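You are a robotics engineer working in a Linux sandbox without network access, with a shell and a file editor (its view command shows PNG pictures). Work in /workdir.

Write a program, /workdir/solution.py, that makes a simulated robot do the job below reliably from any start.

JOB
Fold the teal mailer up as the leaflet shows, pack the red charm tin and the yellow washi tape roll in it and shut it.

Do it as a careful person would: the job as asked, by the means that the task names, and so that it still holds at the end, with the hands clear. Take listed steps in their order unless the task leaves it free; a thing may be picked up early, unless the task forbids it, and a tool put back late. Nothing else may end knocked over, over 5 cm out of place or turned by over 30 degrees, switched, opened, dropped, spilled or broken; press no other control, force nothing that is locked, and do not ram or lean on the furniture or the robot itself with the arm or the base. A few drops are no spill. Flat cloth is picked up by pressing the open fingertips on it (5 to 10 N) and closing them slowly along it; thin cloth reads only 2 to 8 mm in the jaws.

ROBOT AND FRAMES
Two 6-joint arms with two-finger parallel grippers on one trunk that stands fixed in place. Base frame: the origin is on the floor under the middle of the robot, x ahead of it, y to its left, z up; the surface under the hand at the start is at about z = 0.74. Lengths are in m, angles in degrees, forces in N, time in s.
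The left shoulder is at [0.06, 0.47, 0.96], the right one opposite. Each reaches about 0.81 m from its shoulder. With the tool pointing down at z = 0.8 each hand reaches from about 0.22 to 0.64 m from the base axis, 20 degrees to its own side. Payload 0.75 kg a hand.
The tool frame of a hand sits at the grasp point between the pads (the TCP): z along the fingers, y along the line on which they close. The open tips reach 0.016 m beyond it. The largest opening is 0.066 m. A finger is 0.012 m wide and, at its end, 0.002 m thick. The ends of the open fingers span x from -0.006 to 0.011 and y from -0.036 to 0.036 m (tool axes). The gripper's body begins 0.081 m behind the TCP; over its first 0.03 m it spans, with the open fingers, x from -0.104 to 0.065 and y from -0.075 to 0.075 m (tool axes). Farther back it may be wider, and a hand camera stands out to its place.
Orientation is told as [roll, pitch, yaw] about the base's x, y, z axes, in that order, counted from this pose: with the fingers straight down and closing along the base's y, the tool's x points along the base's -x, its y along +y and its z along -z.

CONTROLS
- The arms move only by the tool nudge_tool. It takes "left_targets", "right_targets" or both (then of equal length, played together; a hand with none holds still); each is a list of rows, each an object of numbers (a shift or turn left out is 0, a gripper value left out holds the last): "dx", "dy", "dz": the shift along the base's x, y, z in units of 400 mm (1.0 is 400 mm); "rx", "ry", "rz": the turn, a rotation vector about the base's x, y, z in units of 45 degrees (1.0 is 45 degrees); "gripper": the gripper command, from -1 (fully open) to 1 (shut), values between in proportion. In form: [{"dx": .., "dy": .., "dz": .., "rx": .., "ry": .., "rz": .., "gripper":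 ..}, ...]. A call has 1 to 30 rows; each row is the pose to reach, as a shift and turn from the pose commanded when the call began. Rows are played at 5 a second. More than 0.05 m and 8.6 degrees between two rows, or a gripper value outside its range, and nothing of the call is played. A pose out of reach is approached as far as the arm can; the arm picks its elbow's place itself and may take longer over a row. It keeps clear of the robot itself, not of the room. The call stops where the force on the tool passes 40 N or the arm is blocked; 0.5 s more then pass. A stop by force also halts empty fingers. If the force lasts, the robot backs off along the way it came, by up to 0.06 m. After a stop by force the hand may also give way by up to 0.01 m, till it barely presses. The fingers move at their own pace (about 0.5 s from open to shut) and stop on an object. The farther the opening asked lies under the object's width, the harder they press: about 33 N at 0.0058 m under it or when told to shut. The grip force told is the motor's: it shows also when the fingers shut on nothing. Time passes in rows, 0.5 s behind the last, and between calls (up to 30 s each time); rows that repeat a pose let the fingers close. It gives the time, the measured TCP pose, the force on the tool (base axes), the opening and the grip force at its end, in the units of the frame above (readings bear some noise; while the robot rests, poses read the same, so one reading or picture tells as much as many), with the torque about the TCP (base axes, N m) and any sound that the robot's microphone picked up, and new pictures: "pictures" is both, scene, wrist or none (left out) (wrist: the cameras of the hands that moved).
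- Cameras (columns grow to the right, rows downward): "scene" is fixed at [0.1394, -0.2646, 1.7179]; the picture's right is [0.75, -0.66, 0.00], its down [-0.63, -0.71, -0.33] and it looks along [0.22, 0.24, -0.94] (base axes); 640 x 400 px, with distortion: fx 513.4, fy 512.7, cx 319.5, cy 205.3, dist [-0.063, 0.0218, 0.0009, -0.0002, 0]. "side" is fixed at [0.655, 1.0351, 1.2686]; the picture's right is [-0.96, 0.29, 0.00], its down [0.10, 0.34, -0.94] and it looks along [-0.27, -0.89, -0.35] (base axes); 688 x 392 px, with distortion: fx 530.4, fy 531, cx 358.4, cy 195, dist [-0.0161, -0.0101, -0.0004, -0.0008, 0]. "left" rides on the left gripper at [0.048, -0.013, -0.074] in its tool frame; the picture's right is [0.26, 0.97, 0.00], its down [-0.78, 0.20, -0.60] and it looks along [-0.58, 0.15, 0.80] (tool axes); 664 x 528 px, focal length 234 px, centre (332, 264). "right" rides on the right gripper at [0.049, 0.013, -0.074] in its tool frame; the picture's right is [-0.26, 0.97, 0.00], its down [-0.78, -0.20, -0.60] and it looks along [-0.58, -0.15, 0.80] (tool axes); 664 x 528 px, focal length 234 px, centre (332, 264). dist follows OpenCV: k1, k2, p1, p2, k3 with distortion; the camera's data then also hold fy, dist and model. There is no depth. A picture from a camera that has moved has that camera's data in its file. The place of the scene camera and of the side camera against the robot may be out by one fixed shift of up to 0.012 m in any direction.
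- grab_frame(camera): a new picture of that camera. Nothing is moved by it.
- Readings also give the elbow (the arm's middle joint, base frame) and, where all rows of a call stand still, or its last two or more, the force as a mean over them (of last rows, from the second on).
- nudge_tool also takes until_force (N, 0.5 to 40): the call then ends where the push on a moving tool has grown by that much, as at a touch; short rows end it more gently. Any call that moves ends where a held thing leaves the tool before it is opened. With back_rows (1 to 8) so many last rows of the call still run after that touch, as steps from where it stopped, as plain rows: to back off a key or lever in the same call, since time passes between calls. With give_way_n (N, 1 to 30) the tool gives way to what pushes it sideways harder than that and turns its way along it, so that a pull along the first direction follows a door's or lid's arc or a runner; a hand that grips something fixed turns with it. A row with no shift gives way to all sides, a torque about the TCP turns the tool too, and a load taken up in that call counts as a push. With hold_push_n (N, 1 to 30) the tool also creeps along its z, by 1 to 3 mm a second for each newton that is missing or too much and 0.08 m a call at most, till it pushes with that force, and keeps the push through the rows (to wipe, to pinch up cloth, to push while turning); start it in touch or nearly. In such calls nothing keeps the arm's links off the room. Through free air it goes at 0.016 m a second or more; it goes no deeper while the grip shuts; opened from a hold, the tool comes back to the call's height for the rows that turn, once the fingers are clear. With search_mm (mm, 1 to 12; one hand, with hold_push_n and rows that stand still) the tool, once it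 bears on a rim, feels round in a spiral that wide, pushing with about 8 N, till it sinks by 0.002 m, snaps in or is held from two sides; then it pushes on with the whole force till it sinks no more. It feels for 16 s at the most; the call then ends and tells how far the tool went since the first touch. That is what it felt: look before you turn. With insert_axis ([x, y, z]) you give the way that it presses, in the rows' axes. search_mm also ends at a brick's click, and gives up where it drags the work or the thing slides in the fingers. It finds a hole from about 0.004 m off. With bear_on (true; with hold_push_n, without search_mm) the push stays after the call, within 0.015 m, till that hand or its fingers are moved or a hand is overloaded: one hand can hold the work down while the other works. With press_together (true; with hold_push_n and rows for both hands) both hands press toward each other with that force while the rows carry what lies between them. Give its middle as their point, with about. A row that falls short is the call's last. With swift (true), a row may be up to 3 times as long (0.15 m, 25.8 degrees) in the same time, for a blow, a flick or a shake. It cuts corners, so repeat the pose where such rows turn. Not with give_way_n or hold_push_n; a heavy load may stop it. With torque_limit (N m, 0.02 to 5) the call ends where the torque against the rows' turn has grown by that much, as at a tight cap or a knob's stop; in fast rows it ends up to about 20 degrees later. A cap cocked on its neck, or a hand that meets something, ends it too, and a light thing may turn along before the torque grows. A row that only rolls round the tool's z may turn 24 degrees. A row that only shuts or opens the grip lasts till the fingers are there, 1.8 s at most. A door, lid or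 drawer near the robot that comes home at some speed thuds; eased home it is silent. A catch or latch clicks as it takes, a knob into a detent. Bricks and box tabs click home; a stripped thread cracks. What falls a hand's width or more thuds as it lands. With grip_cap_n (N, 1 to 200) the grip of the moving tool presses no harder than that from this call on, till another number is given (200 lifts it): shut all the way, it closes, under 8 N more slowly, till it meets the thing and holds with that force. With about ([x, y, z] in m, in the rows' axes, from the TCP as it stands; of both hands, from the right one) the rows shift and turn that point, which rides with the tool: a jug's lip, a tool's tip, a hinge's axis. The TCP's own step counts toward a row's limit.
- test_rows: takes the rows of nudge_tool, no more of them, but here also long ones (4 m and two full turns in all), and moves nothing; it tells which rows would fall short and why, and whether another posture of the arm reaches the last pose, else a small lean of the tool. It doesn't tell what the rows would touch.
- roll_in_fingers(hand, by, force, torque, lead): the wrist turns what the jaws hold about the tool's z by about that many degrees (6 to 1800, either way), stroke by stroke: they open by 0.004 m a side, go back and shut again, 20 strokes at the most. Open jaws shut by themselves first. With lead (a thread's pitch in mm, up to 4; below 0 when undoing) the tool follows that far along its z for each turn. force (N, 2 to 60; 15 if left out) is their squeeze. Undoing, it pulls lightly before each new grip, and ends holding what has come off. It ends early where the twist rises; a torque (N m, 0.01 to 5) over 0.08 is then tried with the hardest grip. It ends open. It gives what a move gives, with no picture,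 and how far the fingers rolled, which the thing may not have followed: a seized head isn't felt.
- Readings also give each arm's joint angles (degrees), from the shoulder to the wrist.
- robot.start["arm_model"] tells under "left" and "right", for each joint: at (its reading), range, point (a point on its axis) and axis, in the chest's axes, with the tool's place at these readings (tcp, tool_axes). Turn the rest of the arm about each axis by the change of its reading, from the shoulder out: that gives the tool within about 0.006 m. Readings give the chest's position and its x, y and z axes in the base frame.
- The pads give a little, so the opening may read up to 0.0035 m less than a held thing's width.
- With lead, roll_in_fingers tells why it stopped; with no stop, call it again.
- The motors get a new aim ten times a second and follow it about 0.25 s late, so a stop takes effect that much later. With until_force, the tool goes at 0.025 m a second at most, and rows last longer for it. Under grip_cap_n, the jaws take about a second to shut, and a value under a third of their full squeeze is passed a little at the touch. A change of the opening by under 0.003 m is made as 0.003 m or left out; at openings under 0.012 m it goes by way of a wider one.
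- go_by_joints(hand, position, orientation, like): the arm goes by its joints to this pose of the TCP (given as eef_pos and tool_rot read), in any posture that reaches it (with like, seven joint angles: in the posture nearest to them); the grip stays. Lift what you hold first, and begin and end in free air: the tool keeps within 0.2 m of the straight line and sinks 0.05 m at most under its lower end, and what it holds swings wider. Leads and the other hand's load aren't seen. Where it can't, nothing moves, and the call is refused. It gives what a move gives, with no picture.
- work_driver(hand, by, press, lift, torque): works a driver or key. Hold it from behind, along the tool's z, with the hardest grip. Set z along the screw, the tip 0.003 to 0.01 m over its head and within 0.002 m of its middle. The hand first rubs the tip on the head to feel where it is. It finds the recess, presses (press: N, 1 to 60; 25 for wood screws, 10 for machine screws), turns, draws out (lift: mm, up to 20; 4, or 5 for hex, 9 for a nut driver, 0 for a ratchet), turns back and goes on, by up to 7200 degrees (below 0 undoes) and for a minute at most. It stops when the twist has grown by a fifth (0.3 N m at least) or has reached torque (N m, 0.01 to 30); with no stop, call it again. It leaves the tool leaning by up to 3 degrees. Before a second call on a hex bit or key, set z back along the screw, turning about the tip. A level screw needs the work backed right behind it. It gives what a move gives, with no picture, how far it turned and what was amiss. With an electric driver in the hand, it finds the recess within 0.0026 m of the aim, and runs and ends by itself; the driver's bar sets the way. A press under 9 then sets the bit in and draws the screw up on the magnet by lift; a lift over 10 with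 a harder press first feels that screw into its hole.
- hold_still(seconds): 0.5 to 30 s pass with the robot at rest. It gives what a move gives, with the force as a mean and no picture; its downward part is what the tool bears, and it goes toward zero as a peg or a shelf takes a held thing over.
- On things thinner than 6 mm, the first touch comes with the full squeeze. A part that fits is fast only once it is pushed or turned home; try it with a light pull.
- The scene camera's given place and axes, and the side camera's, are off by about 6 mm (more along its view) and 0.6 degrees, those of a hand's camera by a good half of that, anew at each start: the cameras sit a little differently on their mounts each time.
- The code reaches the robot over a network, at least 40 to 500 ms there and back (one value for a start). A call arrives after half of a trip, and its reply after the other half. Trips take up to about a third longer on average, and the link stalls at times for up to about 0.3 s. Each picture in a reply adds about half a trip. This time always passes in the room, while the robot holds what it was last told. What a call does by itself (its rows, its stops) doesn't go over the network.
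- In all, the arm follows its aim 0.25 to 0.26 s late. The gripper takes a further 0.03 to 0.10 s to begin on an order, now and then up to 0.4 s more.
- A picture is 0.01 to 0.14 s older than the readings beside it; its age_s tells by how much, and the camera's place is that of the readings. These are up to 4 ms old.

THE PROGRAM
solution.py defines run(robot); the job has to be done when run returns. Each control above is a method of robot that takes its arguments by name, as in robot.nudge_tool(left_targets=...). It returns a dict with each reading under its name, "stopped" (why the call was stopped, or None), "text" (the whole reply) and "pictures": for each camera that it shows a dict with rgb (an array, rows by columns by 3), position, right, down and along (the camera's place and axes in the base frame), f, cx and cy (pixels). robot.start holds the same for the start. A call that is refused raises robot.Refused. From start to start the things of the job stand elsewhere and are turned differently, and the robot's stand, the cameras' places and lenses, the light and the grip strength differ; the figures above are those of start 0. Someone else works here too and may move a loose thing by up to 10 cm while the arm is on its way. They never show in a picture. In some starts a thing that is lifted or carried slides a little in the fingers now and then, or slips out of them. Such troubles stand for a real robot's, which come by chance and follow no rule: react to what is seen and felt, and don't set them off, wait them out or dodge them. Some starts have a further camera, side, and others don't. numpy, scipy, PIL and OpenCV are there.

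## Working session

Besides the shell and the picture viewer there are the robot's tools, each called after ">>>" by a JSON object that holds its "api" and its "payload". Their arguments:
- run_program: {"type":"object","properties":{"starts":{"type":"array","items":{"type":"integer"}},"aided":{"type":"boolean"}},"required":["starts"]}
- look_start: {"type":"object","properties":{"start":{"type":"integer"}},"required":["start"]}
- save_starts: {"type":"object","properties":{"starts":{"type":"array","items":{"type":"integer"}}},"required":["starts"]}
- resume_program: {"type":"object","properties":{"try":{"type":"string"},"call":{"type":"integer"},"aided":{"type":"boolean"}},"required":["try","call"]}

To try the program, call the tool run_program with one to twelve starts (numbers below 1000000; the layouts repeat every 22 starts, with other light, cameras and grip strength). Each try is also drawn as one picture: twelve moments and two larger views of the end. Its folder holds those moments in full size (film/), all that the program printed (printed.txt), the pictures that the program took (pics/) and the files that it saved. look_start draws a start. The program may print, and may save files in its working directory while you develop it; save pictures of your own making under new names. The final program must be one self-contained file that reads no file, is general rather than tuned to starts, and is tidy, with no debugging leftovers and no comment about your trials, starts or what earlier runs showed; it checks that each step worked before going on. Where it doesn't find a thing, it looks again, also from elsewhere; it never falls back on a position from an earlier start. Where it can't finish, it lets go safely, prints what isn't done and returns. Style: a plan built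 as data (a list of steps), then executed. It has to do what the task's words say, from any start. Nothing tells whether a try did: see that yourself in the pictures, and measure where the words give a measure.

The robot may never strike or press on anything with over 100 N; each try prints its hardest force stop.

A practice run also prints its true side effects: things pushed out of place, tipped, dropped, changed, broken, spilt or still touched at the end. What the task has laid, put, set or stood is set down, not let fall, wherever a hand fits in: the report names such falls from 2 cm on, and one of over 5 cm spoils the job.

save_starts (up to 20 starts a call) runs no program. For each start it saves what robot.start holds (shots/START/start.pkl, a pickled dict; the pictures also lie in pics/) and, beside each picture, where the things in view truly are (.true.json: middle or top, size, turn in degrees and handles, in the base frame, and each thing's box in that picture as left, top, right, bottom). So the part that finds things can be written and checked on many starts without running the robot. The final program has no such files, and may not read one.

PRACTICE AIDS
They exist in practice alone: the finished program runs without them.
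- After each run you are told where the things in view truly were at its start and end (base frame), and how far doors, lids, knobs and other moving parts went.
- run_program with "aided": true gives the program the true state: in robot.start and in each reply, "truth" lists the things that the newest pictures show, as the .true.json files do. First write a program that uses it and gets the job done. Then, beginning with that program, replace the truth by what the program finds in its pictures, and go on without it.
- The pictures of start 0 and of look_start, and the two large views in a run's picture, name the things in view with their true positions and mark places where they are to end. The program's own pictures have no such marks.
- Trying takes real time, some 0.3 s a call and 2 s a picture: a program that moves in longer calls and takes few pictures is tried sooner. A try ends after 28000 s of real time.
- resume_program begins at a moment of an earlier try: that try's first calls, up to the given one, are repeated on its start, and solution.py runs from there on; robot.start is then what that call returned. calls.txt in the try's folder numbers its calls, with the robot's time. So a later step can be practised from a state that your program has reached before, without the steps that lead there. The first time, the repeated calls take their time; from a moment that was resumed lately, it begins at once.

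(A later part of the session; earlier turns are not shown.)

```bash
cd /workdir; cat src/2_sight.py; cat dev.py; cat cfg.py; cat st.sh; cat build.py
```

```text
# ---------------------------------------------------------------- pictures

def joints_read(reply, side):
    R = Rotation.from_euler("xyz", reply[f"{side}_tool_rot"], degrees=True).as_matrix() @ DOWN
    return inverse(side, np.array(reply[f"{side}_eef_pos"]) * 1000, R, np.delete(reply[f"{side}_joint angles"], 2))


class View:
    """A picture, its camera, and the readings that were taken with it."""

    def __init__(self, name, reply):
        self.name, self.lens = name, reply["pictures"][name]
        self.joints = {side: joints_read(reply, side) for side in SIGN}
        self.widths = {side: reply[f"{side}_width"] * 1000 for side in SIGN}
        self.eye = np.array(self.lens["position"]) * 1000
        self.axes = Rotation.from_matrix(np.array([self.lens[k] for k in ("right", "down", "along")]).T).as_matrix()
        self.rgb = cv2.GaussianBlur(self.lens["rgb"].astype(np.float32), (0, 0), 0.7)
        red, green = self.rgb[..., 0], self.rgb[..., 1]
        self.teal = np.minimum((green - red) / (green + red + 16), 0.45)
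        self.tone = np.log(green + 8)
        self.free = np.ones_like(green)
        self.tint = np.median(self.rgb[(self.teal < 0.05) & (green > 70)], axis=0)

    def project(self, points, camera):
        eye, axes = camera
        lens, d = self.lens, (points - eye) @ axes
        x, y = (d[..., k] / np.maximum(d[..., 2], 1e-3) for k in (0, 1))
        if "dist" in lens:
            k1, k2, p1, p2, k3 = lens["dist"]
            r2 = np.minimum(x * x + y * y, 1.5)
            scale = 1 + r2 * (k1 + r2 * (k2 + r2 * k3))
            x, y = x * scale + 2 * p1 * x * y + p2 * (r2 + 2 * x * x), y * scale + p1 * (r2 + 2 * y * y) + 2 * p2 * x * y
        return np.stack([lens["f"] * x + lens["cx"], lens.get("fy", lens["f"]) * y + lens["cy"]], -1)

    def hull(self, corners, camera):
        """The outline in the picture of a convex body, which may reach behind the camera."""
        share = np.linspace(0, 1, 12)[:, None, None, None]
        points = (corners[:, None] * share + corners * (1 - share)).reshape(-1, 3)
        pixels = self.project(points[(points - camera[0]) @ camera[1][:, 2] > 6], camera)
        return cv2.convexHull(np.clip(pixels if len(pixels) else [[-99, -99]], -4000, 4000).astype(np.int32))

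    def cover(self, corners, camera):
        hull = self.hull(corners, camera)
        cv2.fillConvexPoly(self.free, hull, 0)
        cv2.polylines(self.free, [hull], True, 0, 20 if self.name in SIGN else 5)

    @cached_property
    def tealness(self):
        """At half size: 1 where the picture is teal, -1 where it is not, 0 where the robot is in the way."""
        return cv2.resize(np.clip((self.teal - 0.14) * 12, -1, 1) * self.free, None, fx=0.5, fy=0.5, interpolation=cv2.INTER_AREA)

    def silhouette(self, camera, frames):
        mask = np.zeros_like(self.tealness)
        for panel, (R, t) in zip(PANELS.values(), frames.values()):
            corners = np.insert(panel.corners, 2, CARD / 2, axis=1) @ R.T + t
            cv2.fillConvexPoly(mask, self.hull(corners, camera) // 2, 1)
        return mask

    def outline(self, camera, frames, among=True):
        """The outline points in sight: their numbers, places, pixels, outward normals, and whether
        they only show as one shade of teal against another."""
        eye, axes = camera
        R, t = (np.array(part)[EDGE_PANEL] for part in zip(*frames.values()))
        points, out = np.einsum("nij,nj->ni", R, EDGE_POINT) + t, np.einsum("nij,nj->ni", R, EDGE_OUT)
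        distance = np.linalg.norm(eye - points, axis=1)
        back = (eye - points) / distance[:, None]
        facing = (R[:, :, 2] * back).sum(1)
        points += R[:, :, 2] * np.sign(facing)[:, None] * CARD / 2
        pixels = self.project(points, camera)
        inside = ((pixels > 2) & (pixels < np.array(self.free.shape[::-1]) - 3)).all(1)
        k = np.flatnonzero(among & inside & (np.abs(facing) > 0.1) & ((points - eye) @ axes[:, 2] > 15))
        k = k[self.free[pixels[k, 1].astype(int), pixels[k, 0].astype(int)] > 0]
        k = k[first_hit(frames, eye, points[k] - out[k], EDGE_PANEL[k]) > 0.995]
        beyond = points[k] + out[k] * (3.5 / np.maximum(np.abs(facing[k]), 0.3))[:, None]
        backed = np.isfinite(first_hit(frames, eye, beyond))
        cut_shows = (out[k] * back[k]).sum(1) * CARD * self.lens["f"] / distance[k] > 1
        usable = ~(EDGE_CREASED[k] & backed)
        k, faint = k[usable], (backed & ~cut_shows)[usable]
        along = self.project(points[k] + np.cross(R[k, :, 2], out[k]), camera) - pixels[k]
        normals = along[:, ::-1] * [1, -1] / np.linalg.norm(along, axis=1)[:, None]
        normals *= np.sign(((self.project(points[k] + out[k], camera) - pixels[k]) * normals).sum(1))[:, None]
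        return k, points[k], pixels[k], normals, faint

    def edges(self, pixels, normals, faint, windows):
        """Offset and strength (0 to 1) of the likeliest edge across each outline point."""
        if len(pixels) == 0:
            return np.zeros(0), np.zeros(0)
        blur = np.clip(np.median(windows) / 4, 0.6, 4)
        half = int(4 * windows.max() + 6 * blur)
        offsets = np.arange(-half, half + 1) / 2
        grid = (pixels[:, None] + normals[:, None] * offsets[:, None]).astype(np.float32)

        def profile(image):
            return cv2.remap(image, grid, None, cv2.INTER_LINEAR, borderMode=cv2.BORDER_REPLICATE)

        def rise(image):
            return gaussian_filter1d(profile(image), 2 * blur, axis=1, order=1, mode="nearest") * 5 * np.hypot(blur, 1)

        response = -rise(self.teal) / 0.3
        response = np.where(faint[:, None], np.maximum(0.7 * response, np.minimum(2 * np.abs(rise(self.tone)), 0.7)), response)
        peak = (response >= np.roll(response, 1, 1)) & (response >= np.roll(response, -1, 1)) & (profile(self.free) > 0.99)
        strength = np.clip((response - 0.15) / 0.6, 0, 1) * peak
        best = (strength * np.exp(-0.5 * (offsets / (1.3 * windows[:, None])) ** 2)).argmax(1)
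        return offsets[best], strength[np.arange(len(best)), best]


# ---------------------------------------------------------------- what is known of the world

ERRORS = {"left": slice(0, 12), "right": slice(12, 24), "scene": slice(24, 30)}
PLACE = slice(30, 33)
KNOWN = 33
AREA = 30
Sighting = namedtuple("Sighting", "likeness place yaw")


class World:
    """Estimates, from edges in the pictures, the mailer's place and crease angles together with the
    errors of the arms' joint readings and of the cameras' mounts."""

    def __init__(self):
        arm = [1.2] * 3 + [2.5] * 3 + [3] * 3 + [0.4] * 3
        self.state = np.zeros(KNOWN)
        self.state[PLACE] = 330, 0, 0
        self.cov = np.diag(np.square(arm + arm + [9] * 3 + [0.6] * 3 + [14, 14, 3]))
        self.angles = dict.fromkeys(CREASES, 0.0)
        self.doubt = dict.fromkeys(CREASES, 0.3)

    @property
    def place(self):
        return self.state[PLACE]

    @property
    def calibrated(self):
        return all(np.sqrt(np.diag(self.cov)[ERRORS[side]][3:5]).max() < 0.35 for side in SIGN)

    def frame(self, state=None):
        x, y, yaw = (self.state if state is None else state)[PLACE]
        return vec(x, y, TABLE), rot(Z, yaw)

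    def joint_errors(self, side):
        return self.state[ERRORS[side]][:6]

    def camera(self, view, state=None):
        """The camera's true place and axes in the base frame."""
        errors = (self.state if state is None else state)[ERRORS[view.name]]
        if view.name not in SIGN:
            return view.eye + errors[:3], rot(errors[3:]) @ view.axes
        q = view.joints[view.name]
        (p_read, R_read), (p, R) = forward(view.name, q), forward(view.name, q + errors[:6])
        return p + R @ (R_read.T @ (view.eye - p_read) + errors[6:9]), R @ rot(errors[9:]) @ R_read.T @ view.axes

    def camera_at_mailer(self, view, state=None):
        (origin, R), (eye, axes) = self.frame(state), self.camera(view, state)
        return R.T @ (eye - origin), R.T @ axes

    def mask_robot(self, view):
        view.cover(TRUNK, self.camera(view))
        for side in SIGN:
            parts = bodies(side, view.joints[side] + self.joint_errors(side), view.widths[side])
            for corners in parts[:2] if side == view.name else parts:
                view.cover(corners, self.camera(view))

    def loosen(self, shift, turn):
        """Allows for the mailer having moved."""
        self.cov[PLACE, PLACE] += np.diag(np.square([shift, shift, turn]))

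    def suppose(self, place):
        self.state[PLACE] = place
        self.loosen(10, 4)

    def expect(self, angles, doubt=10):
        self.angles.update(angles)
        self.doubt.update(dict.fromkeys(angles, doubt))

    def camera_slopes(self, view):
        """How the camera shifts and turns against the mailer with each unknown."""
        eye, axes = self.camera_at_mailer(view)
        slopes = np.zeros((6, KNOWN))
        for k in np.r_[ERRORS[view.name], PLACE]:
            moved_eye, moved_axes = self.camera_at_mailer(view, self.state + 0.01 * np.eye(KNOWN)[k])
            slopes[:, k] = np.r_[moved_eye - eye, turn_between(axes, moved_axes)] / 0.01
        return slopes

    def fitted(self, views, guess=0, rounds=9):
        """A new World in which the outline is drawn onto the pictures' edges, in narrowing windows."""
        jitter = [[0.6] * 3 + [0.15] * 3 if view.name in SIGN else [0.2] * 3 + [0.02] * 3 for view in views]
        start = np.r_[self.state, [self.angles[name] for name in CREASES], np.zeros(6 * len(views))]
        spread = block_diag(self.cov, np.diag(np.square(np.r_[[self.doubt[name] for name in CREASES], np.ravel(jitter)])))
        prior, x, creases = np.linalg.inv(spread), start.copy(), slice(KNOWN, KNOWN + len(CREASES))
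        slopes = [self.camera_slopes(view) for view in views]
        x[:KNOWN] += guess
        for _ in range(rounds):
            frames, rows = fold(dict(zip(CREASES, x[creases]))), []
            for i, view in enumerate(views):
                own = slice(creases.stop + 6 * i, creases.stop + 6 * i + 6)
                eye, axes = self.camera_at_mailer(view, x)
                camera = eye + x[own][:3], rot(x[own][3:]) @ axes
                k, points, pixels, normals, faint = view.outline(camera, frames)
                pull = (((view.project(points + 0.1 * np.eye(3)[:, None], camera) - pixels) * normals).sum(2) / 0.1).T
                J = np.zeros((len(k), len(x)))
                J[:, own] = -np.c_[pull, np.radians(np.cross(points - camera[0], pull))]
                J[:, :KNOWN] = J[:, own] @ slopes[i]
                for column, name in enumerate(CREASES, KNOWN):
                    (R, t), panel = frames[name], PANELS[name]
                    swing = np.cross(R @ panel.axis, points - R @ [*panel.pivot, CARD / 2] - t)
                    J[:, column] = np.radians((swing * pull).sum(1)) * EDGE_MOVED[name][k]
                windows = np.clip(1.3 * np.sqrt((J @ spread * J).sum(1)), 1.3, 24)
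                rows.append((J, windows, *view.edges(pixels, normals, faint, windows)))
            J, windows, offsets, strength = (np.concatenate(column) for column in zip(*rows))
            step = np.zeros(len(x))
            for _ in range(4):
                weights = strength / (1 + ((offsets - J @ step) / (0.6 * windows)) ** 2) ** 2 / (8 * np.maximum(0.4 * windows, 1) ** 2)
                cov = np.linalg.inv(J.T * weights @ J + prior)
                step = cov @ (J.T @ (weights * offsets) - prior @ (x - start))
            x += step
            spread = 0.45 * spread + 0.55 * cov
        world = World()
        world.state, world.cov = x[:KNOWN], cov[:KNOWN, :KNOWN]
        world.angles, world.doubt = dict(zip(CREASES, x[creases])), dict(zip(CREASES, np.sqrt(np.diag(cov)[creases])))
        return world

    def support(self, views, angles=None, among=True, within=1.5):
        """How many of the outline points in sight lie on an edge, and how many are in sight."""
        frames, found, seen = fold(angles or self.angles), 0, 0
        for view in views:
            camera = self.camera_at_mailer(view)
            k, points, pixels, normals, faint = view.outline(camera, frames, among)
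            windows = np.clip(within * view.lens["f"] / np.linalg.norm(points - camera[0], axis=1), 1.2, 10)
            offsets, strength = view.edges(pixels, normals, faint, windows)
            found += (np.minimum(2 * strength, 1) * (np.abs(offsets) <= windows)).sum()
            seen += len(k)
        return found, seen

    def agreement(self, views, among=True):
        found, seen = self.support(views, among=among)
        return found / max(seen, 1)

    def merit(self, views, angles=None, **options):
        """Counts for the outline lying on edges, and for the silhouette covering teal and nothing else."""
        (found, seen), frames, area = self.support(views, angles, **options), fold(angles or self.angles), 0
        for view in views:
            camera = self.camera_at_mailer(view)
            area += (view.silhouette(camera, frames) * view.tealness).sum() * (2 * np.linalg.norm(camera[0]) / view.lens["f"]) ** 2
        return found - 0.45 * seen + area / AREA

    def scan(self, views, name):
        """The angle of one crease, out of its whole range, that the pictures bear out best."""
        return max(np.arange(0, 125, 4.0), key=lambda angle: self.merit(
            views, angles={**self.angles, name: angle}, among=EDGE_MOVED[name], within=2.5))

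    def search(self, view, turns):
        """Moves the mailer to where its silhouette covers the most teal of the scene picture."""
        camera, frames = self.camera(view), fold(self.angles)
        shapes = [np.c_[PANELS[name].corners, np.full(len(PANELS[name].corners), CARD)] @ R.T + t for name, (R, t) in frames.items()]
        for turns in (turns, np.arange(-6, 7, 2)):
            origin, matches = self.frame()[0], []
            middle = view.project(origin, camera)
            for yaw in self.place[2] + turns:
                stamp = np.zeros((241, 241), np.float32)
                for shape in shapes:
                    pixels = (view.project(shape @ rot(Z, yaw).T + origin, camera) - middle) / 2 + 120
                    cv2.fillConvexPoly(stamp, np.round(pixels).astype(np.int32), 1)
                _, best, _, at = cv2.minMaxLoc(cv2.filter2D(view.tealness, -1, stamp, borderType=cv2.BORDER_CONSTANT))
                matches.append((best, yaw, at))
            _, yaw, at = max(matches)
            ray = camera[1] @ [(2 * at[0] - view.lens["cx"]) / view.lens["f"], (2 * at[1] - view.lens["cy"]) / view.lens["f"], 1]
            self.state[PLACE] = *(camera[0] + ray * (TABLE - camera[0][2]) / ray[2])[:2], wrap(yaw)

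    def rescanned(self, views, creases):
        world = deepcopy(self)
        for name in creases:
            world.expect({name: world.scan(views, name)}, 4)
        return world

    def revised(self, views, creases=()):
        """The best fit to new pictures. It allows for the named creases standing quite otherwise than
        expected and, while the fit is poor, for the mailer or a camera being far from its place."""
        def best(worlds):
            return max(worlds, key=lambda world: world.merit(views))

        def poor(world):
            return any(found < 0.5 * seen - 10 for found, seen in (world.support([view]) for view in views))

        start, world = self, self.fitted(views)
        if poor(world) and views[0].name == "scene":
            moved = deepcopy(self)
            moved.search(views[0], np.arange(-48, 49, 8))
            moved.loosen(10, 3)
            moved = moved.fitted(views[:1])
            world, start = max((world, self), (moved.fitted(views), moved), key=lambda pair: pair[0].merit(views))
        for guess in np.random.default_rng(0).multivariate_normal(np.zeros(KNOWN), start.cov, 12):
            if poor(world):
                world = best([world, start.fitted(views, guess)])
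        if creases:
            scanned = world.rescanned(views, creases)
            start = deepcopy(start)
            start.expect({name: scanned.angles[name] for name in creases}, 5)
            world = best([world, start.fitted(views, world.state - start.state)])
        return world

    def match(self, view, thing, middle, span, scale, yaws):
        """Where the thing's top face best matches the picture, seen from above: likeness, place, yaw."""
        xs, ys = (np.arange(c - s, c + s, scale) for c, s in zip(middle, span))
        plane = np.stack(np.broadcast_arrays(xs[:, None], ys, TABLE + thing.height), -1)
        grid = view.project(plane, self.camera(view)).astype(np.float32)
        free = cv2.remap(view.free, grid, None, cv2.INTER_LINEAR)
        colour = np.maximum(cv2.remap(view.rgb, grid, None, cv2.INTER_LINEAR) / view.tint @ thing.colour, 0) * free
        reach = int((np.hypot(*thing.half) + thing.rounding + 3) / scale)
        offsets, matches = np.moveaxis(np.mgrid[-reach:reach + 1, -reach:reach + 1], 0, -1) * scale, []
        for yaw in yaws:
            beyond = np.abs(offsets @ rot(Z, yaw)[:2, :2]) - thing.half
            depth = thing.rounding - np.linalg.norm(np.maximum(beyond, 0), axis=-1) - np.minimum(beyond.max(-1), 0)
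            stamp = cv2.GaussianBlur(((depth > 0) & (depth < thing.rim)).astype(np.float32), (0, 0), 1.5 / scale)
            stamp -= stamp.mean()
            mean, square = (cv2.blur(image, stamp.shape) for image in (colour, colour**2))
            likeness = cv2.filter2D(colour, -1, stamp / stamp.std() / stamp.size) / np.sqrt(square - mean**2 + 4e-4)
            _, best, _, (j, i) = cv2.minMaxLoc(likeness)
            matches.append((best, (xs[i], ys[j]), yaw))
        return max(matches)

    def spot(self, view, thing):
        yaws = np.arange(-90, 90, 9) if any(thing.half) else [0]
        _, place, yaw = self.match(view, thing, (380, 0), (280, 620), 2, yaws)
        return Sighting(*self.match(view, thing, place, (60, 60), 0.5, yaw + np.arange(-6, 7, 1.5)))
# ---- development hooks
import os, pickle, inspect, time, glob
np.set_printoptions(precision=0, suppress=True, linewidth=250)
SH = {'front': 'F', 'back': 'B', 'lid': 'Lid', 'tuck': 'T'}
for _s in SIGN:
    _c = _s[0].upper()
    SH.update({f'{_s} front ear': f'e{_c}F', f'{_s} back ear': f'e{_c}B', f'{_s} outer': f'o{_c}', f'{_s} top': f't{_c}', f'{_s} inner': f'i{_c}', f'{_s} wing': f'w{_c}'})
LONG = {n: 'teal mailer ' + {'front': 'front wall', 'back': 'back wall', 'tuck': 'tuck flap'}.get(n, n.replace('outer', 'outer wall').replace('inner', 'inner wall').replace('top', 'wall top').replace('wing', 'lid wing')) for n in SH}
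class D: n = 0; truth = {}; shown = {}; looks = []; step = 0; guard = False; exp = None; stop = 99; fresh = set()
def log(*a):
    with open('log.txt', 'a') as f: f.write(' '.join(map(str, a)) + '\n')
def I(v): return ','.join(f'{x:.0f}' for x in np.round(v) + 0)
def true_place():
    m = D.truth.get('teal mailer')
    return None if m is None else np.r_[np.array(m['centre'][:2]) * 1000, (m['yaw'] + 180) % 180 - 90]
def true_angles(fresh=False): return {n: D.truth[LONG[n]]['now'] for n in SH if LONG[n] in (D.fresh if fresh else D.truth)}
def caller():
    skip = {'caller', 'dev_call', 'play', 'move', 'go', 'swing', 'shift', '<lambda>', '<genexpr>', '<listcomp>', 'wait'}
    out = []; f = inspect.currentframe()
    while f and len(out) < 2:
        if f.f_code.co_name not in skip: out.append(f.f_code.co_name)
        f = f.f_back
    return '/'.join(out[::-1])
_call = Rig.call
def dev_call(self, control, **kw):
    D.n += 1
    try: r = _call(self, control, **kw)
    except Exception as e:
        log(D.n, 'REFUSED', control, caller(), str(e)[:300]); raise
    D.fresh = {t['name'] for t in r.get('truth') or []}; D.truth.update({t['name']: t for t in r.get('truth') or []})
    if control != 'grab_frame':
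        ch = {n: a for n, a in true_angles().items() if abs(a - D.shown.get(n, 0)) > 1.5}; D.shown.update(ch)
        hs = [h for h in self.hands.values() if h.side + '_targets' in kw]
        t = ' '.join(f"{h.side[0]}:e({I(h.lag())}) w{h.width:.0f} {np.linalg.norm(r[h.side + '_wrist_force']):.0f}N" for h in hs) or kw.get('hand', '')
        tp = true_place(); m = D.truth.get('teal mailer', {})
        log(D.n, f"{r['clock']:.0f}s", caller(), t, '|', '' if tp is None else I(tp - self.world.place), f"tilt{m['tilt']}" if m.get('tilt') else '', '|', ' '.join(f'{SH[n]}={a:.0f}' for n, a in ch.items()),
            *[l[:200] for l in r['text'].split('\n') if 'heard' in l or 'reach' in l], 'STOP ' + r['stopped'][:100] if r['stopped'] else '')
    return r
Rig.call = dev_call
_shoot = Rig.shoot
def dev_shoot(self, *cams):
    n = D.n; V = _shoot(self, *cams)
    D.last = [dict(name=v.name, png=cv2.imencode('.png', v.lens['rgb'])[1], n=n + 1 + i, lens={k: x for k, x in v.lens.items() if k != 'rgb'}, read={k: x for k, x in self.reply.items() if k[:5] in ('left_', 'right')}) for i, v in enumerate(V)]
    return V
Rig.shoot = dev_shoot
_look = Rig.look
def dev_look(self, *cams, creases=(), slip=4):
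    before = deepcopy(self.world.__dict__); t = time.process_time(); err = None
    try: _look(self, *cams, creases=creases, slip=slip)
    except Failed as e: err = e
    w = self.world
    pickle.dump(dict(before=before, views=D.last, creases=list(creases), slip=slip, truth=D.truth, fresh=D.fresh, step=D.step, after=w.__dict__, n=D.n), open('looks.pkl', 'ab'))
    tp, ta = true_place(), true_angles(True)
    bad = {n: a for n, a in ta.items() if abs(a - w.angles[n]) > 3 and n not in self.locked}
    log(D.n, 'LOOK', ''.join(c[0] for c in cams), I(w.place), 'err', '' if tp is None else np.round(w.place - tp, 1).tolist(), 'ag', [round(float(w.agreement([v])), 2) for v in self.views], f'{time.process_time() - t:.1f}s',
        ' '.join(f'{SH[n]}={w.angles[n]:.0f}' + (f'({ta[n]:.0f})' if n in ta else '') for n in SH if n in creases or n in bad))
    if err: log('   POOR FIT'); raise err
    if D.guard:
        for n, a in bad.items():
            if abs(a - w.angles[n]) > 6 and 'top' not in n and 'inner' not in n: w.expect({n: a}, 3); log('   GUARD', n)
    if creases == () and slip > 4: save(self, 'looked')
Rig.look = dev_look
_spot = World.spot
def dev_spot(self, view, thing):
    s = _spot(self, view, thing); t = D.truth.get(thing.name)
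    if s.likeness > 0.4: log(D.n, 'SPOT', thing.name[:3], view.name, f'{s.likeness:.2f}', I(s.place), '' if t is None else 'err ' + I(np.array(s.place) - np.array(t['centre'][:2]) * 1000))
    return s
World.spot = dev_spot
def save(rig, tag):
    st = dict(world=rig.world.__dict__, hands={s: {k: v for k, v in h.__dict__.items() if k != 'rig'} for s, h in rig.hands.items()}, locked=rig.locked, n=D.n, step=D.step, truth=D.truth, reply={k: v for k, v in rig.reply.items() if k != 'pictures'})
    pickle.dump(st, open(f'state{D.n}.pkl', 'wb')); log(f'=== {D.n} {tag}')
_survey = survey
def survey(rig, creases=()):
    _survey(rig, creases); save(rig, 'surveyed')
_print = print
def print(*a): _print(*a); log('PRINT', *a)
def load(robot):
    rig = Rig(robot); D.truth = {t['name']: t for t in robot.start.get('truth') or []}
    if robot.start['clock'] > 0:
        start = os.getcwd().split('_start')[-1]
        f = [l for l in open('/workdir/resume.txt').read().split() if f'_start{start}/' in l][-1]
        st = pickle.load(open('/workdir/runs/' + f, 'rb')); rig.world.__dict__.update(st['world']); D.n, D.step = st['n'], st['step']; rig.locked = st.get('locked', {}); D.truth = {**st['truth'], **D.truth}; rig.reply = {**st['reply'], **rig.reply}
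        for s, h in st['hands'].items(): rig.hands[s].__dict__.update(h)
        rig.shoot('scene', *SIGN); D.n -= 0
    return rig
def run(robot):
    D.rig = rig = load(robot); first = D.step
    if D.exp and D.exp(rig) is None: return
    for D.step, step in list(enumerate(PLAN))[first:D.stop]:
        log(f'##### {D.step} {step.name}')
        if not carry_out(rig, step):
            withdraw(rig); print('Not done:', step.name); return
    print('finished')
def ta(*names): t = true_angles(); log('   ', ' '.join(f'{SH[n]}={t[n]:.1f}' for n in names), 'grip', [D.rig.reply[s + '_grasp_force'] for s in SIGN], [round(h.width, 1) for h in D.rig.hands.values()])
def snap(cam, name): cv2.imwrite(f'{name}.png', D.rig.call('grab_frame', camera=cam)['pictures'][cam]['rgb'][:, :, ::-1])
D.guard=False; D.stop=99
#!/bin/bash
# st.sh RUN STEP : changed lines of a step
awk "/##### $2 /{f=1;print;next} /#####/{f=0} f" runs/$1/log.txt | grep -E "LOOK|[A-Za-z]=[-0-9]|PRINT|STOP|heard|tilt|REFUSED|reach" | sed -e 's/carry_out\///; s/ w0 / /g; s/  */ /g; s/ err / e/; s/, /,/g' | cut -c1-${3:-130}
import sys,glob
s=''.join(open(f).read() for f in sorted(glob.glob('/workdir/src/[1-5]_*.py')))
for extra in sys.argv[1:]: s+='\n\n'+open('/workdir/'+extra).read()
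open('/workdir/solution.py','w').write(s); compile(s,'solution.py','exec'); print(len(s.split('\n')),'lines')
```

```bash
cd /workdir; ./st.sh 066_start9 6 150 | head -70; echo; ./st.sh 066_start16 15 150; ./st.sh 066_start16 16 150; ./st.sh 066_start16 17 170
```

```text
130 232s drag/touch l:e(-1,1,3) 23N r:e(-2,0,-1) 17N | 5,4,0 | oR=-0 
134 241s stand_off/jump left | 4,3,0 | B=78 
140 LOOK slr 411,-1,0 e[-4.5,-4.1,0.0] ag [0.85,0.87,0.88] 1.1s eLB=-2(-9)
146 LOOK r 414,-3,0 e[-3.7,-3.7,0.4] ag [0.84] 0.6s F=-0(1) eLB=-2(-9)
155 LOOK r 414,-5,1 e[-3.4,-5.3,0.6] ag [0.87] 0.5s F=2(0) eLB=-2(-9)
164 LOOK r 412,-7,1 e[-4.0,-6.2,0.8] ag [0.89] 0.6s F=2(0) eLB=-2(-9)
173 LOOK r 413,-9,1 e[-4.2,-6.4,-0.1] ag [0.9] 0.5s F=3(0) eLB=-2(-9)
PRINT raise the front wall: the front would not come off the table
191 LOOK slr 413,-1,1 e[-5.1,-4.2,-0.5] ag [0.86,0.89,0.88] 3.6s F=1 eLF=-1(0) eRF=-1(1)
197 LOOK r 415,-4,1 e[-3.8,-5.8,-0.1] ag [0.9] 0.8s F=2(0)
206 LOOK r 414,-5,1 e[-4.1,-6.1,0.3] ag [0.91] 0.9s F=2(0)
215 LOOK r 413,-6,1 e[-3.7,-6.3,0.3] ag [0.89] 0.6s F=2(0)
219 383s raise_front_wall/prise l:e(-8,-2,0) 26N r:e(1,1,0) w66 18N | 3,6,0 | B=77 
224 LOOK r 414,-8,1 e[-3.9,-6.7,0.3] ag [0.91] 0.5s F=3(0)
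PRINT raise the front wall: the front would not come off the table
242 LOOK slr 414,0,1 e[-4.2,-4.0,0.0] ag [0.85,0.89,0.91] 4.1s F=1 eLF=-1(0) eRF=-2(1)
248 LOOK r 417,-1,1 e[-3.7,-3.2,0.3] ag [0.84] 0.7s F=-0(0)
257 LOOK r 416,-3,1 e[-2.9,-3.8,0.5] ag [0.84] 0.7s F=1(0)
266 LOOK r 416,-4,2 e[-3.2,-4.4,0.6] ag [0.85] 0.7s F=1(0)
275 LOOK r 415,-6,2 e[-4.0,-5.2,-0.2] ag [0.92] 0.7s F=2(0)
PRINT raise the front wall: the front would not come off the table
293 LOOK slr 414,0,1 e[-4.6,-4.7,0.3] ag [0.86,0.89,0.89] 3.6s F=1 eLF=-1(0) eRF=-1(1)
299 LOOK r 419,-2,2 e[-3.5,-3.1,0.5] ag [0.82] 0.7s F=-1(0)
308 LOOK r 417,-4,2 e[-4.1,-4.0,0.7] ag [0.88] 0.3s F=1(0)
317 LOOK r 417,-6,2 e[-4.3,-5.7,0.7] ag [0.9] 0.7s F=2(0)
326 LOOK r 417,-6,2 e[-4.2,-5.5,-0.2] ag [0.92] 0.5s F=2(0)
PRINT raise the front wall: the front would not come off the table
344 LOOK slr 416,2,2 e[-5.0,-4.2,-0.2] ag [0.87,0.9,0.91] 2.8s F=1 eLF=-1(0) eRF=-2(1)
PRINT Not done: raise the front wall

483 LOOK l 364,1,-1 e[0.6,-1.6,0.4] ag [0.67] 0.2s Lid=4(1)
485 897s fold_wing l:e(25,21,4) 9N r:e(1,-1,0) 24N | 0,2,0 | wL=54 
488 908s leave/release r:e(3,-1,4) 9N | -7,4,4 | wL=29 
496 LOOK slr 357,2,3 e[0.2,-3.2,0.2] ag [0.67,0.71,0.6] 1.7s wL=29(29)
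498 926s fold_wing r:e(1,3,1) 8N | 0,3,0 | Lid=-1 
502 LOOK l 358,3,3 e[1.3,-1.5,0.0] ag [0.69] 0.3s Lid=4(-1)
504 937s fold_wing l:e(3,0,3) 6N r:e(0,-1,0) 24N | -1,2,0 | B=88 Lid=-4 wL=160 
505 942s fold_wing | -1,2,0 | wL=162 
506 947s fold_wing l:e(1,1,0) 9N r:e(0,-2,0) 24N | -1,2,0 | Lid=-2 
508 951s fold_wing/leave r:e(2,0,0) 7N | -1,2,0 | wL=95 
515 LOOK slr 357,3,3 e[-0.2,-2.3,0.4] ag [0.66,0.76,0.6] 1.9s wL=112(95)
521 LOOK r 356,6,3 e[-0.5,0.5,0.4] ag [0.65] 0.3s 
522 974s fold_wing l:e(0,0,0) 24N r:e(-1,-2,2) 8N | 1,-1,0 | B=89 
523 978s fold_wing l:e(1,-1,0) 24N r:e(2,0,4) 8N | 1,-1,0 | Lid=-4 wR=158 
525 988s fold_wing l:e(0,-2,0) 23N r:e(0,0,1) 9N | 1,-1,0 | Lid=-1 
526 990s leave/release l:e(1,-2,2) 8N | 1,-1,0 | wR=92 
534 LOOK slr 357,4,3 e[-0.3,-1.2,0.4] ag [0.57,0.71,0.66] 1.7s wL=112(95) wR=95(92)
535 1005s shut_lid/jump right | 0,1,0 | T=51 
537 1013s shut_lid r:e(6,4,-1) w62 6N | -37,0,-3 | B=91 Lid=6 T=64 
540 1020s shut_lid l:e(0,0,2) 15N | -38,0,-3 | T=66 
542 LOOK rl 357,4,3 e[37.7,-0.2,3.4] ag [0.07,0.0] 3.1s B=88(91) Lid=50(5) T=80(66) wL=112(94)
PRINT shut the lid: the mailer is not seen where it should be
545 1032s withdraw r:e(-6,0,-10) w66 5N | -43,-3,-4 | Lid=2 T=59 
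552 LOOK slr 357,4,3 e[42.7,2.8,4.4] ag [0.11,0.09,0.1] 6.2s Lid=50 T=80 wL=112(94)
557 LOOK slr 328,-2,-1 e[13.8,-3.3,-0.0] ag [0.61,0.46,0.44] 8.6s F=78 B=96 Lid=2 T=51 eLF=90(90) eLB=90(90) oL=90(90) tL=90(91) iL=90(88) wL=84(94) eRF=90(90) eRB=90(90)
559 1065s bring/carry l:e(0,-1,0) w34 9N | -14,3,0 | T=73 
562 1069s carry/grip l:e(-2,-1,0) w31 9N | -17,1,0 | tL=90 
563 1071s bring/carry l:e(2,-1,0) w31 8N | -17,1,0 | T=59 
569 LOOK slr 337,-1,0 e[-1.1,-2.2,-0.5] ag [0.68,0.61,0.54] 4.9s wL=84(94)
571 1088s bring/carry l:e(1,-2,2) w34 9N | 1,1,0 tilt2 | Lid=0 T=75 
572 1089s carry/grip l:e(1,-2,1) w9 7N | 2,0,0 tilt1 | iL=90 
573 1090s bring/carry l:e(-1,-2,2) w9 10N | -2,0,-1 tilt2 | 
574 1092s carry/grip l:e(0,-2,2) w31 8N | -2,0,-1 tilt2 | 
580 LOOK slr 353,-2,-1 e[0.0,-1.9,0.3] ag [0.79,0.6,0.56] 0.8s wL=84(94)
581 1102s shut_lid/jump right | 0,2,0 | T=59 
583 1110s shut_lid r:e(1,-1,0) w63 5N | 1,2,0 | Lid=48 T=84 
585 1115s shut_lid l:e(-2,-1,0) 13N | 1,2,0 | T=82 
586 1117s shut_lid l:e(2,1,0) 17N | 1,2,0 | Lid=50 
588 LOOK rl 353,-2,-1 e[-0.5,-2.2,0.4] ag [0.69,0.72] 0.5s F=86(90) wL=84(94)
589 1119s shut_lid l:e(1,1,0) 13N r:e(-2,-1,-1) w56 10N | 0,2,0 | Lid=54 T=87 
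590 1120s shut_lid l:e(1,1,1) 10N r:e(-2,-1,0) w50 8N | 0,2,1 | T=104 
591 1122s shut_lid l:e(-2,2,1) 4N r:e(3,1,-1) w46 9N | -2,1,3 | Lid=48 T=124 
592 1124s shut_lid l:e(-5,-1,2) 5N r:e(9,3,4) w45 6N | -5,0,3 | Lid=52 T=133 
593 1125s shut_lid l:e(-5,-2,3) 4N r:e(9,3,6) w45 5N | -5,0,3 | Lid=61 
594 1126s shut_lid l:e(-4,-1,3) 4N r:e(9,1,6) w46 17N | -4,2,3 | Lid=66 
595 1128s shut_lid l:e(0,-1,3) 5N r:e(8,1,3) w54 11N | -4,2,3 | Lid=72 T=122 
596 1129s shut_lid l:e(0,-1,3) 5N r:e(6,3,-2) w64 7N | -11,0,2 | Lid=80 T=98 
606 LOOK slr 330,-6,1 e[-0.1,-3.6,-0.1] ag [0.85,0.97,0.64] 2.2s Lid=80 T=91 wL=84(96)
608 1158s bring/carry l:e(1,-13,36) w34 6N | 0,4,0 | STOP stopped in row 7 (left hand): the force on the tool passed its limit at 40 N (the readings are from 
PRINT shut the lid: stopped in row 7 (left hand): the force on the tool passed its limit at 40 N (the readings are from after the stop); the commanded pose is now the mea
609 1161s withdraw l:e(-5,4,-3) w46 5N | -1,1,1 | tR=93 
616 LOOK slr 328,-7,2 e[-0.6,-1.6,0.1] ag [0.9,0.86,0.93] 2.4s Lid=80 T=91 wL=84(95)
618 1178s bring/carry l:e(0,-13,36) w34 9N | 1,2,0 | STOP stopped in row 7 (left hand): the force on the tool passed its limit at 40 N (the readings are from 
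PRINT shut the lid: stopped in row 7 (left hand): the force on the tool passed its limit at 40 N (the readings are from after the stop); the commanded pose is now the mea
625 LOOK slr 328,-8,3 e[-0.1,-1.4,-0.3] ag [0.89,0.8,0.9] 2.2s Lid=81 T=91 wL=84(95)
PRINT Not done: shut the lid
```

```bash
cd /workdir; ./st.sh 066_start2 15 150; ./st.sh 066_start2 16 150; awk '/##### 17 /{f=1} f' runs/066_start2/log.txt | cut -c1-170
```

```text
467 LOOK l 360,0,0 e[-2.9,-1.8,0.1] ag [0.69] 0.2s F=93(89) Lid=5(1)
469 934s fold_wing l:e(2,0,4) 8N r:e(0,-2,0) 25N | 3,2,0 | Lid=-4 wL=157 
471 944s fold_wing l:e(-1,0,1) 9N r:e(0,-2,0) 22N | 3,2,0 | Lid=-1 
473 949s fold_wing/leave r:e(1,0,-1) 9N | 3,2,0 | wL=92 
480 LOOK slr 361,1,0 e[-2.0,-1.1,0.3] ag [0.84,0.8,0.74] 1.8s wL=116(92)
486 LOOK r 361,1,0 e[-1.8,-1.1,0.1] ag [0.71] 0.3s Lid=2(-1)
488 978s fold_wing l:e(1,-1,0) 24N r:e(26,21,4) 10N | 2,1,0 | wR=56 
490 988s fold_wing l:e(-2,-3,0) 22N r:e(0,0,0) 10N | -1,0,-2 | B=91 Lid=2 
491 990s leave/release l:e(2,-2,4) 11N | -1,0,-2 | wR=30 
499 LOOK slr 359,0,-2 e[-1.5,-0.9,0.3] ag [0.9,0.74,0.65] 1.4s wL=116(92) wR=112(30)
##### 17 shut the lid
500 1006s shut_lid/jump right | 1,1,0  | Lid=-1 T=51 
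501 1009s carry_out/shut_lid r:e(-1,-1,1) w62 14N | 1,1,0  | T=56 
502 1014s carry_out/shut_lid r:e(9,-2,10) w62 12N | 2,1,0  | Lid=36 T=98 iR=84 wR=22 
503 1017s shut_lid/jump left | 2,1,0  | Lid=44 T=91 wR=10 
504 1020s carry_out/shut_lid l:e(0,-2,-1) w0 13N | 2,1,0  | F=90 
505 1022s carry_out/shut_lid l:e(2,0,1) w0 18N | 2,1,0  | Lid=45 T=90 wR=8 
507 LOOK rl 358,0,-2 err [-3.3, -1.5, 0.2] ag [0.62, 0.62] 0.5s wL=116(92) wR=112(8)
=== 507 looked
508 1024s carry_out/shut_lid l:e(-1,0,1) w0 16N r:e(0,-2,1) w56 11N | 0,1,0  | Lid=50 T=98 wR=5 
509 1026s carry_out/shut_lid l:e(-3,-1,1) w0 5N r:e(0,-1,0) w49 10N | -2,0,1  | T=117 
510 1027s carry_out/shut_lid l:e(-4,-1,1) w0 12N r:e(4,2,-2) w46 10N | -3,0,1  | Lid=45 T=130 wR=8 
511 1029s carry_out/shut_lid l:e(-5,-2,2) w0 8N r:e(9,2,4) w47 8N | -3,-1,2  | Lid=50 T=132 wR=4 
512 1031s carry_out/shut_lid l:e(-5,-2,2) w0 13N r:e(9,2,7) w47 8N | -3,-1,2  | Lid=58 wR=-2 
513 1033s carry_out/shut_lid l:e(-4,-1,2) w0 1N r:e(8,1,6) w47 5N | -3,0,2  | Lid=66 T=134 wR=-9 STOP stopped in row 2 (right hand): the held thing left the tool; the com
514 1034s carry_out/shut_lid l:e(-4,-1,1) w0 4N r:e(7,0,8) w47 2N | -2,1,2  | T=129 STOP stopped in row 1 (right hand): the held thing left the tool; the commanded pose i
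515 1036s carry_out/shut_lid l:e(0,0,0) w0 3N r:e(5,0,3) w53 13N | -2,1,2  | Lid=73 T=120 wR=-14 
516 1038s carry_out/shut_lid l:e(0,0,0) w0 3N r:e(6,3,-3) w65 7N | -7,-3,1  | Lid=82 T=97 wR=-21 
517 1040s carry_out/shut_lid l:e(0,2,-2) w0 11N | -7,-3,1  |  
518 1042s carry_out/shut_lid r:e(13,4,4) w64 24N | -13,-4,1  | Lid=89 T=91 wR=-26 
519 1051s carry_out/shut_lid  | -12,-4,1  |  
520 1054s carry_out/shut_lid r:e(3,-1,0) w64 8N | -19,-5,2  | wR=-17 
521 1057s stand_off/jump left | -19,-5,2  |  
522 1059s stand_off/grip l:e(0,0,0) w66 7N | -19,-5,2  |  
523 1060s stand_off/jump right | -19,-5,2  |  
526 LOOK slr 336,-5,0 err [-3.2, 0.4, -0.3] ag [0.96, 0.59, 0.93] 2.8s Lid=78 T=96 wL=115(92) wR=112(-17)
=== 526 surveyed
527 1068s carry/jump left | 3,0,0  | Lid=76 T=100 
528 1070s bring/carry l:e(0,-11,22) w33 30N | 14,-10,-2  | Lid=92 T=88 wR=-57 
529 1076s carry/grip l:e(2,-13,22) w17 29N | 16,-9,-3  | eLF=91 eLB=91 
530 1078s bring/carry l:e(-7,-19,22) w8 32N | 4,-21,-3  | Lid=88 T=91 eLF=90 eLB=90 wR=-30 
531 1080s carry/grip l:e(-1,-15,20) w30 24N | 12,-27,-1  | tL=92 wL=97 wR=-37 
532 1082s bring/carry l:e(1,1,-1) w30 8N | -12,105,1 tilt20 | wL=105 
533 1085s stand_off/jump left | -39,147,-50 tilt29 | Lid=86 T=93 wL=147 
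534 1087s stand_off/grip l:e(15,11,6) w65 10N | -41,152,-46 tilt31 | wL=145 
535 1088s stand_off/jump right | -41,152,-46 tilt31 |  
538 LOOK slr 355,0,0 err [41.0, -152.0, 46.0] ag [0.0, 0.03, 0.0] 3.8s Lid=78(86) wL=115(145)
   POOR FIT
539 1094s stand_off/jump left | -42,175,-39  | Lid=80 T=98 wL=93 wR=-30 
540 1095s stand_off/jump right | -42,175,-39  |  
543 LOOK slr 308,176,-39 err [-5.5, 1.0, 0.2] ag [0.85, 0.49, 0.77] 9.6s F=94(89) B=89(91) Lid=84(80) T=100(98) eLF=90(90) eLB=90(90) oL=90(90) tL=90(91) iL=90(89) wL=104
=== 543 surveyed
544 1110s carry/jump right | 5,-1,0  | wR=-29 
PRINT shut the lid: the right arm did not take up its posture
545 1112s carry_out/withdraw l:e(-1,0,0) w66 6N | 5,-1,0  |  
546 1115s carry_out/withdraw l:e(-3,0,0) w66 7N | 5,-1,0  |  
547 1117s carry_out/withdraw r:e(-1,1,-4) w64 12N | 4,-1,0  | wR=-25 
548 1119s carry_out/withdraw r:e(0,4,-8) w64 5N | 4,-1,0  |  
549 1121s stand_off/jump left | 4,-1,0  |  
550 1124s stand_off/jump right | 4,-1,0  |  
553 LOOK slr 309,177,-39 err [-3.3, 2.4, 0.3] ag [0.75, 0.57, 0.7] 2.7s F=94(89) Lid=82(80) T=101(98) wL=104(93) wR=53(-25)
=== 553 surveyed
554 1132s carry/jump right | 3,-2,0  |  
PRINT shut the lid: the right arm did not take up its posture
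555 1134s carry_out/withdraw l:e(-2,0,-4) w66 6N | 3,-2,1 tilt1 | Lid=86 T=93 
556 1138s carry_out/withdraw l:e(-3,0,-5) w66 7N | 2,-2,1 tilt1 |  
557 1140s carry_out/withdraw r:e(1,-2,4) w64 8N | 1,-3,2  |  
558 1142s carry_out/withdraw r:e(0,0,1) w64 19N | 1,-3,2  |  
559 1144s stand_off/jump left | 1,-3,2  |  
560 1147s stand_off/jump right | 1,-3,2  |  
563 LOOK slr 307,177,-37 err [-3.5, 3.1, -0.4] ag [0.78, 0.57, 0.72] 2.6s F=93(89) Lid=88(86) T=101(93) wL=104(93) wR=52(-26)
=== 563 surveyed
PRINT finished
```

```bash
cd /workdir; ls runs/066_start16 | head -30; sed -n '484,487p' runs/066_start16/calls.txt | cut -c1-400; awk '/##### 17 /{f=1} f' runs/066_start16/log.txt | sed -n '62,76p' | cut -c1-150; cat ev.py sl.py
```

```text
calls.txt
film
film.png
log.txt
looks.pkl
pics
printed.txt
solution.py
state10.pkl
state114.pkl
state128.pkl
state149.pkl
state169.pkl
state183.pkl
state211.pkl
state237.pkl
state263.pkl
state283.pkl
state31.pkl
state321.pkl
state324.pkl
state330.pkl
state340.pkl
state378.pkl
state381.pkl
state387.pkl
state397.pkl
state417.pkl
state44.pkl
state442.pkl
484 892.4 s nudge_tool
485 896.7 s nudge_tool
486 902.4 s hold_still
487 906.9 s nudge_tool
598 1133s carry_out/shut_lid r:e(16,3,10) w63 32N | -14,0,2  |  
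599 1142s carry_out/shut_lid  | -14,1,2  |  
600 1145s carry_out/shut_lid r:e(0,1,0) w64 7N | -23,0,2  |  
601 1148s stand_off/jump left | -23,0,2  |  
602 1149s stand_off/grip l:e(-1,1,-1) w66 5N | -23,0,2  |  
603 1151s stand_off/jump right | -23,0,2  |  
606 LOOK slr 330,-6,1 err [-0.1, -3.6, -0.1] ag [0.85, 0.97, 0.64] 2.2s Lid=80 T=91 wL=84(96)
=== 606 surveyed
607 1156s carry/jump left | 0,4,0  |  
608 1158s bring/carry l:e(1,-13,36) w34 6N | 0,4,0  |  STOP stopped in row 7 (left hand): the force on the tool passed its limit at 40 N (the readings
PRINT shut the lid: stopped in row 7 (left hand): the force on the tool passed its limit at 40 N (the readings are from after the stop); the commanded
609 1161s carry_out/withdraw l:e(-5,4,-3) w46 5N | -1,1,1  | tR=93 
610 1164s carry_out/withdraw l:e(-4,3,-3) w46 4N | -1,1,1  |  
611 1167s stand_off/jump left | -1,1,1  |  
612 1169s stand_off/grip l:e(1,-1,0) w66 4N | -1,1,1  |  
# ev.py RUN... : replay looks with creases, list the errors
exec(open('dv.py').read())
import sys
exec(open('dev.py').read().split('class D')[0].split('\n',3)[3])
def replay(run,L):
    w=world_of(L['before']); slip,creases=L['slip'],L['creases']; locked={n:a for n,a in L['after']['angles'].items() if L['after']['doubt'][n]<0.55 and a>85}
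    w.loosen(slip,slip/2.5); w.doubt={n:min(np.hypot(d,10 if n in creases else slip/2),12) for n,d in w.doubt.items()}; w.expect(locked,0.5)
    V=views_of(run,L,w); return w.revised(V,[c for c in creases if c not in locked]),V
def truth(L): return {n:L['truth'][LONG[n]]['now'] for n in SH if LONG[n] in L['truth']}
if __name__=='__main__':
    for a in sys.argv[1:]:
        if '=' in a: exec(a); continue
        run,_,ns=a.partition(':')
        for L in looks(run):
            if not L['creases'] or 'n' not in L or (ns and str(L['n']) not in ns.split(',')): continue
            t=time.process_time(); w,V=replay(run,L); T=truth(L)
            bad=[f"{SH[n]}={w.angles[n]:.0f}({T[n]:.0f})" for n in L['creases'] if n in T and abs(w.angles[n]-T[n])>4 and 'top' not in n and 'inner' not in n]
            if bad or ns: print(run,L['n'],*bad,'err',w.place-true_place(L),f'{time.process_time()-t:.1f}s')
exec(open('dv.py').read())
import sys
# sl.py RUN N... : overlays of logged looks (after state)
run=sys.argv[1]; ims=[]; raw='raw' in sys.argv
for L in looks(run):
    if str(L.get('n')) in sys.argv[2:]:
        w=world_of(L['after'])
        for v in views_of(run,L,w): ims.append(v.lens['rgb'][:,:,::-1].copy() if raw and v.name!='scene' else draw(w,v))
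mont(ims,'v/a.png',min(3,len(ims)),1 if len(ims)<3 else 0.8)
```

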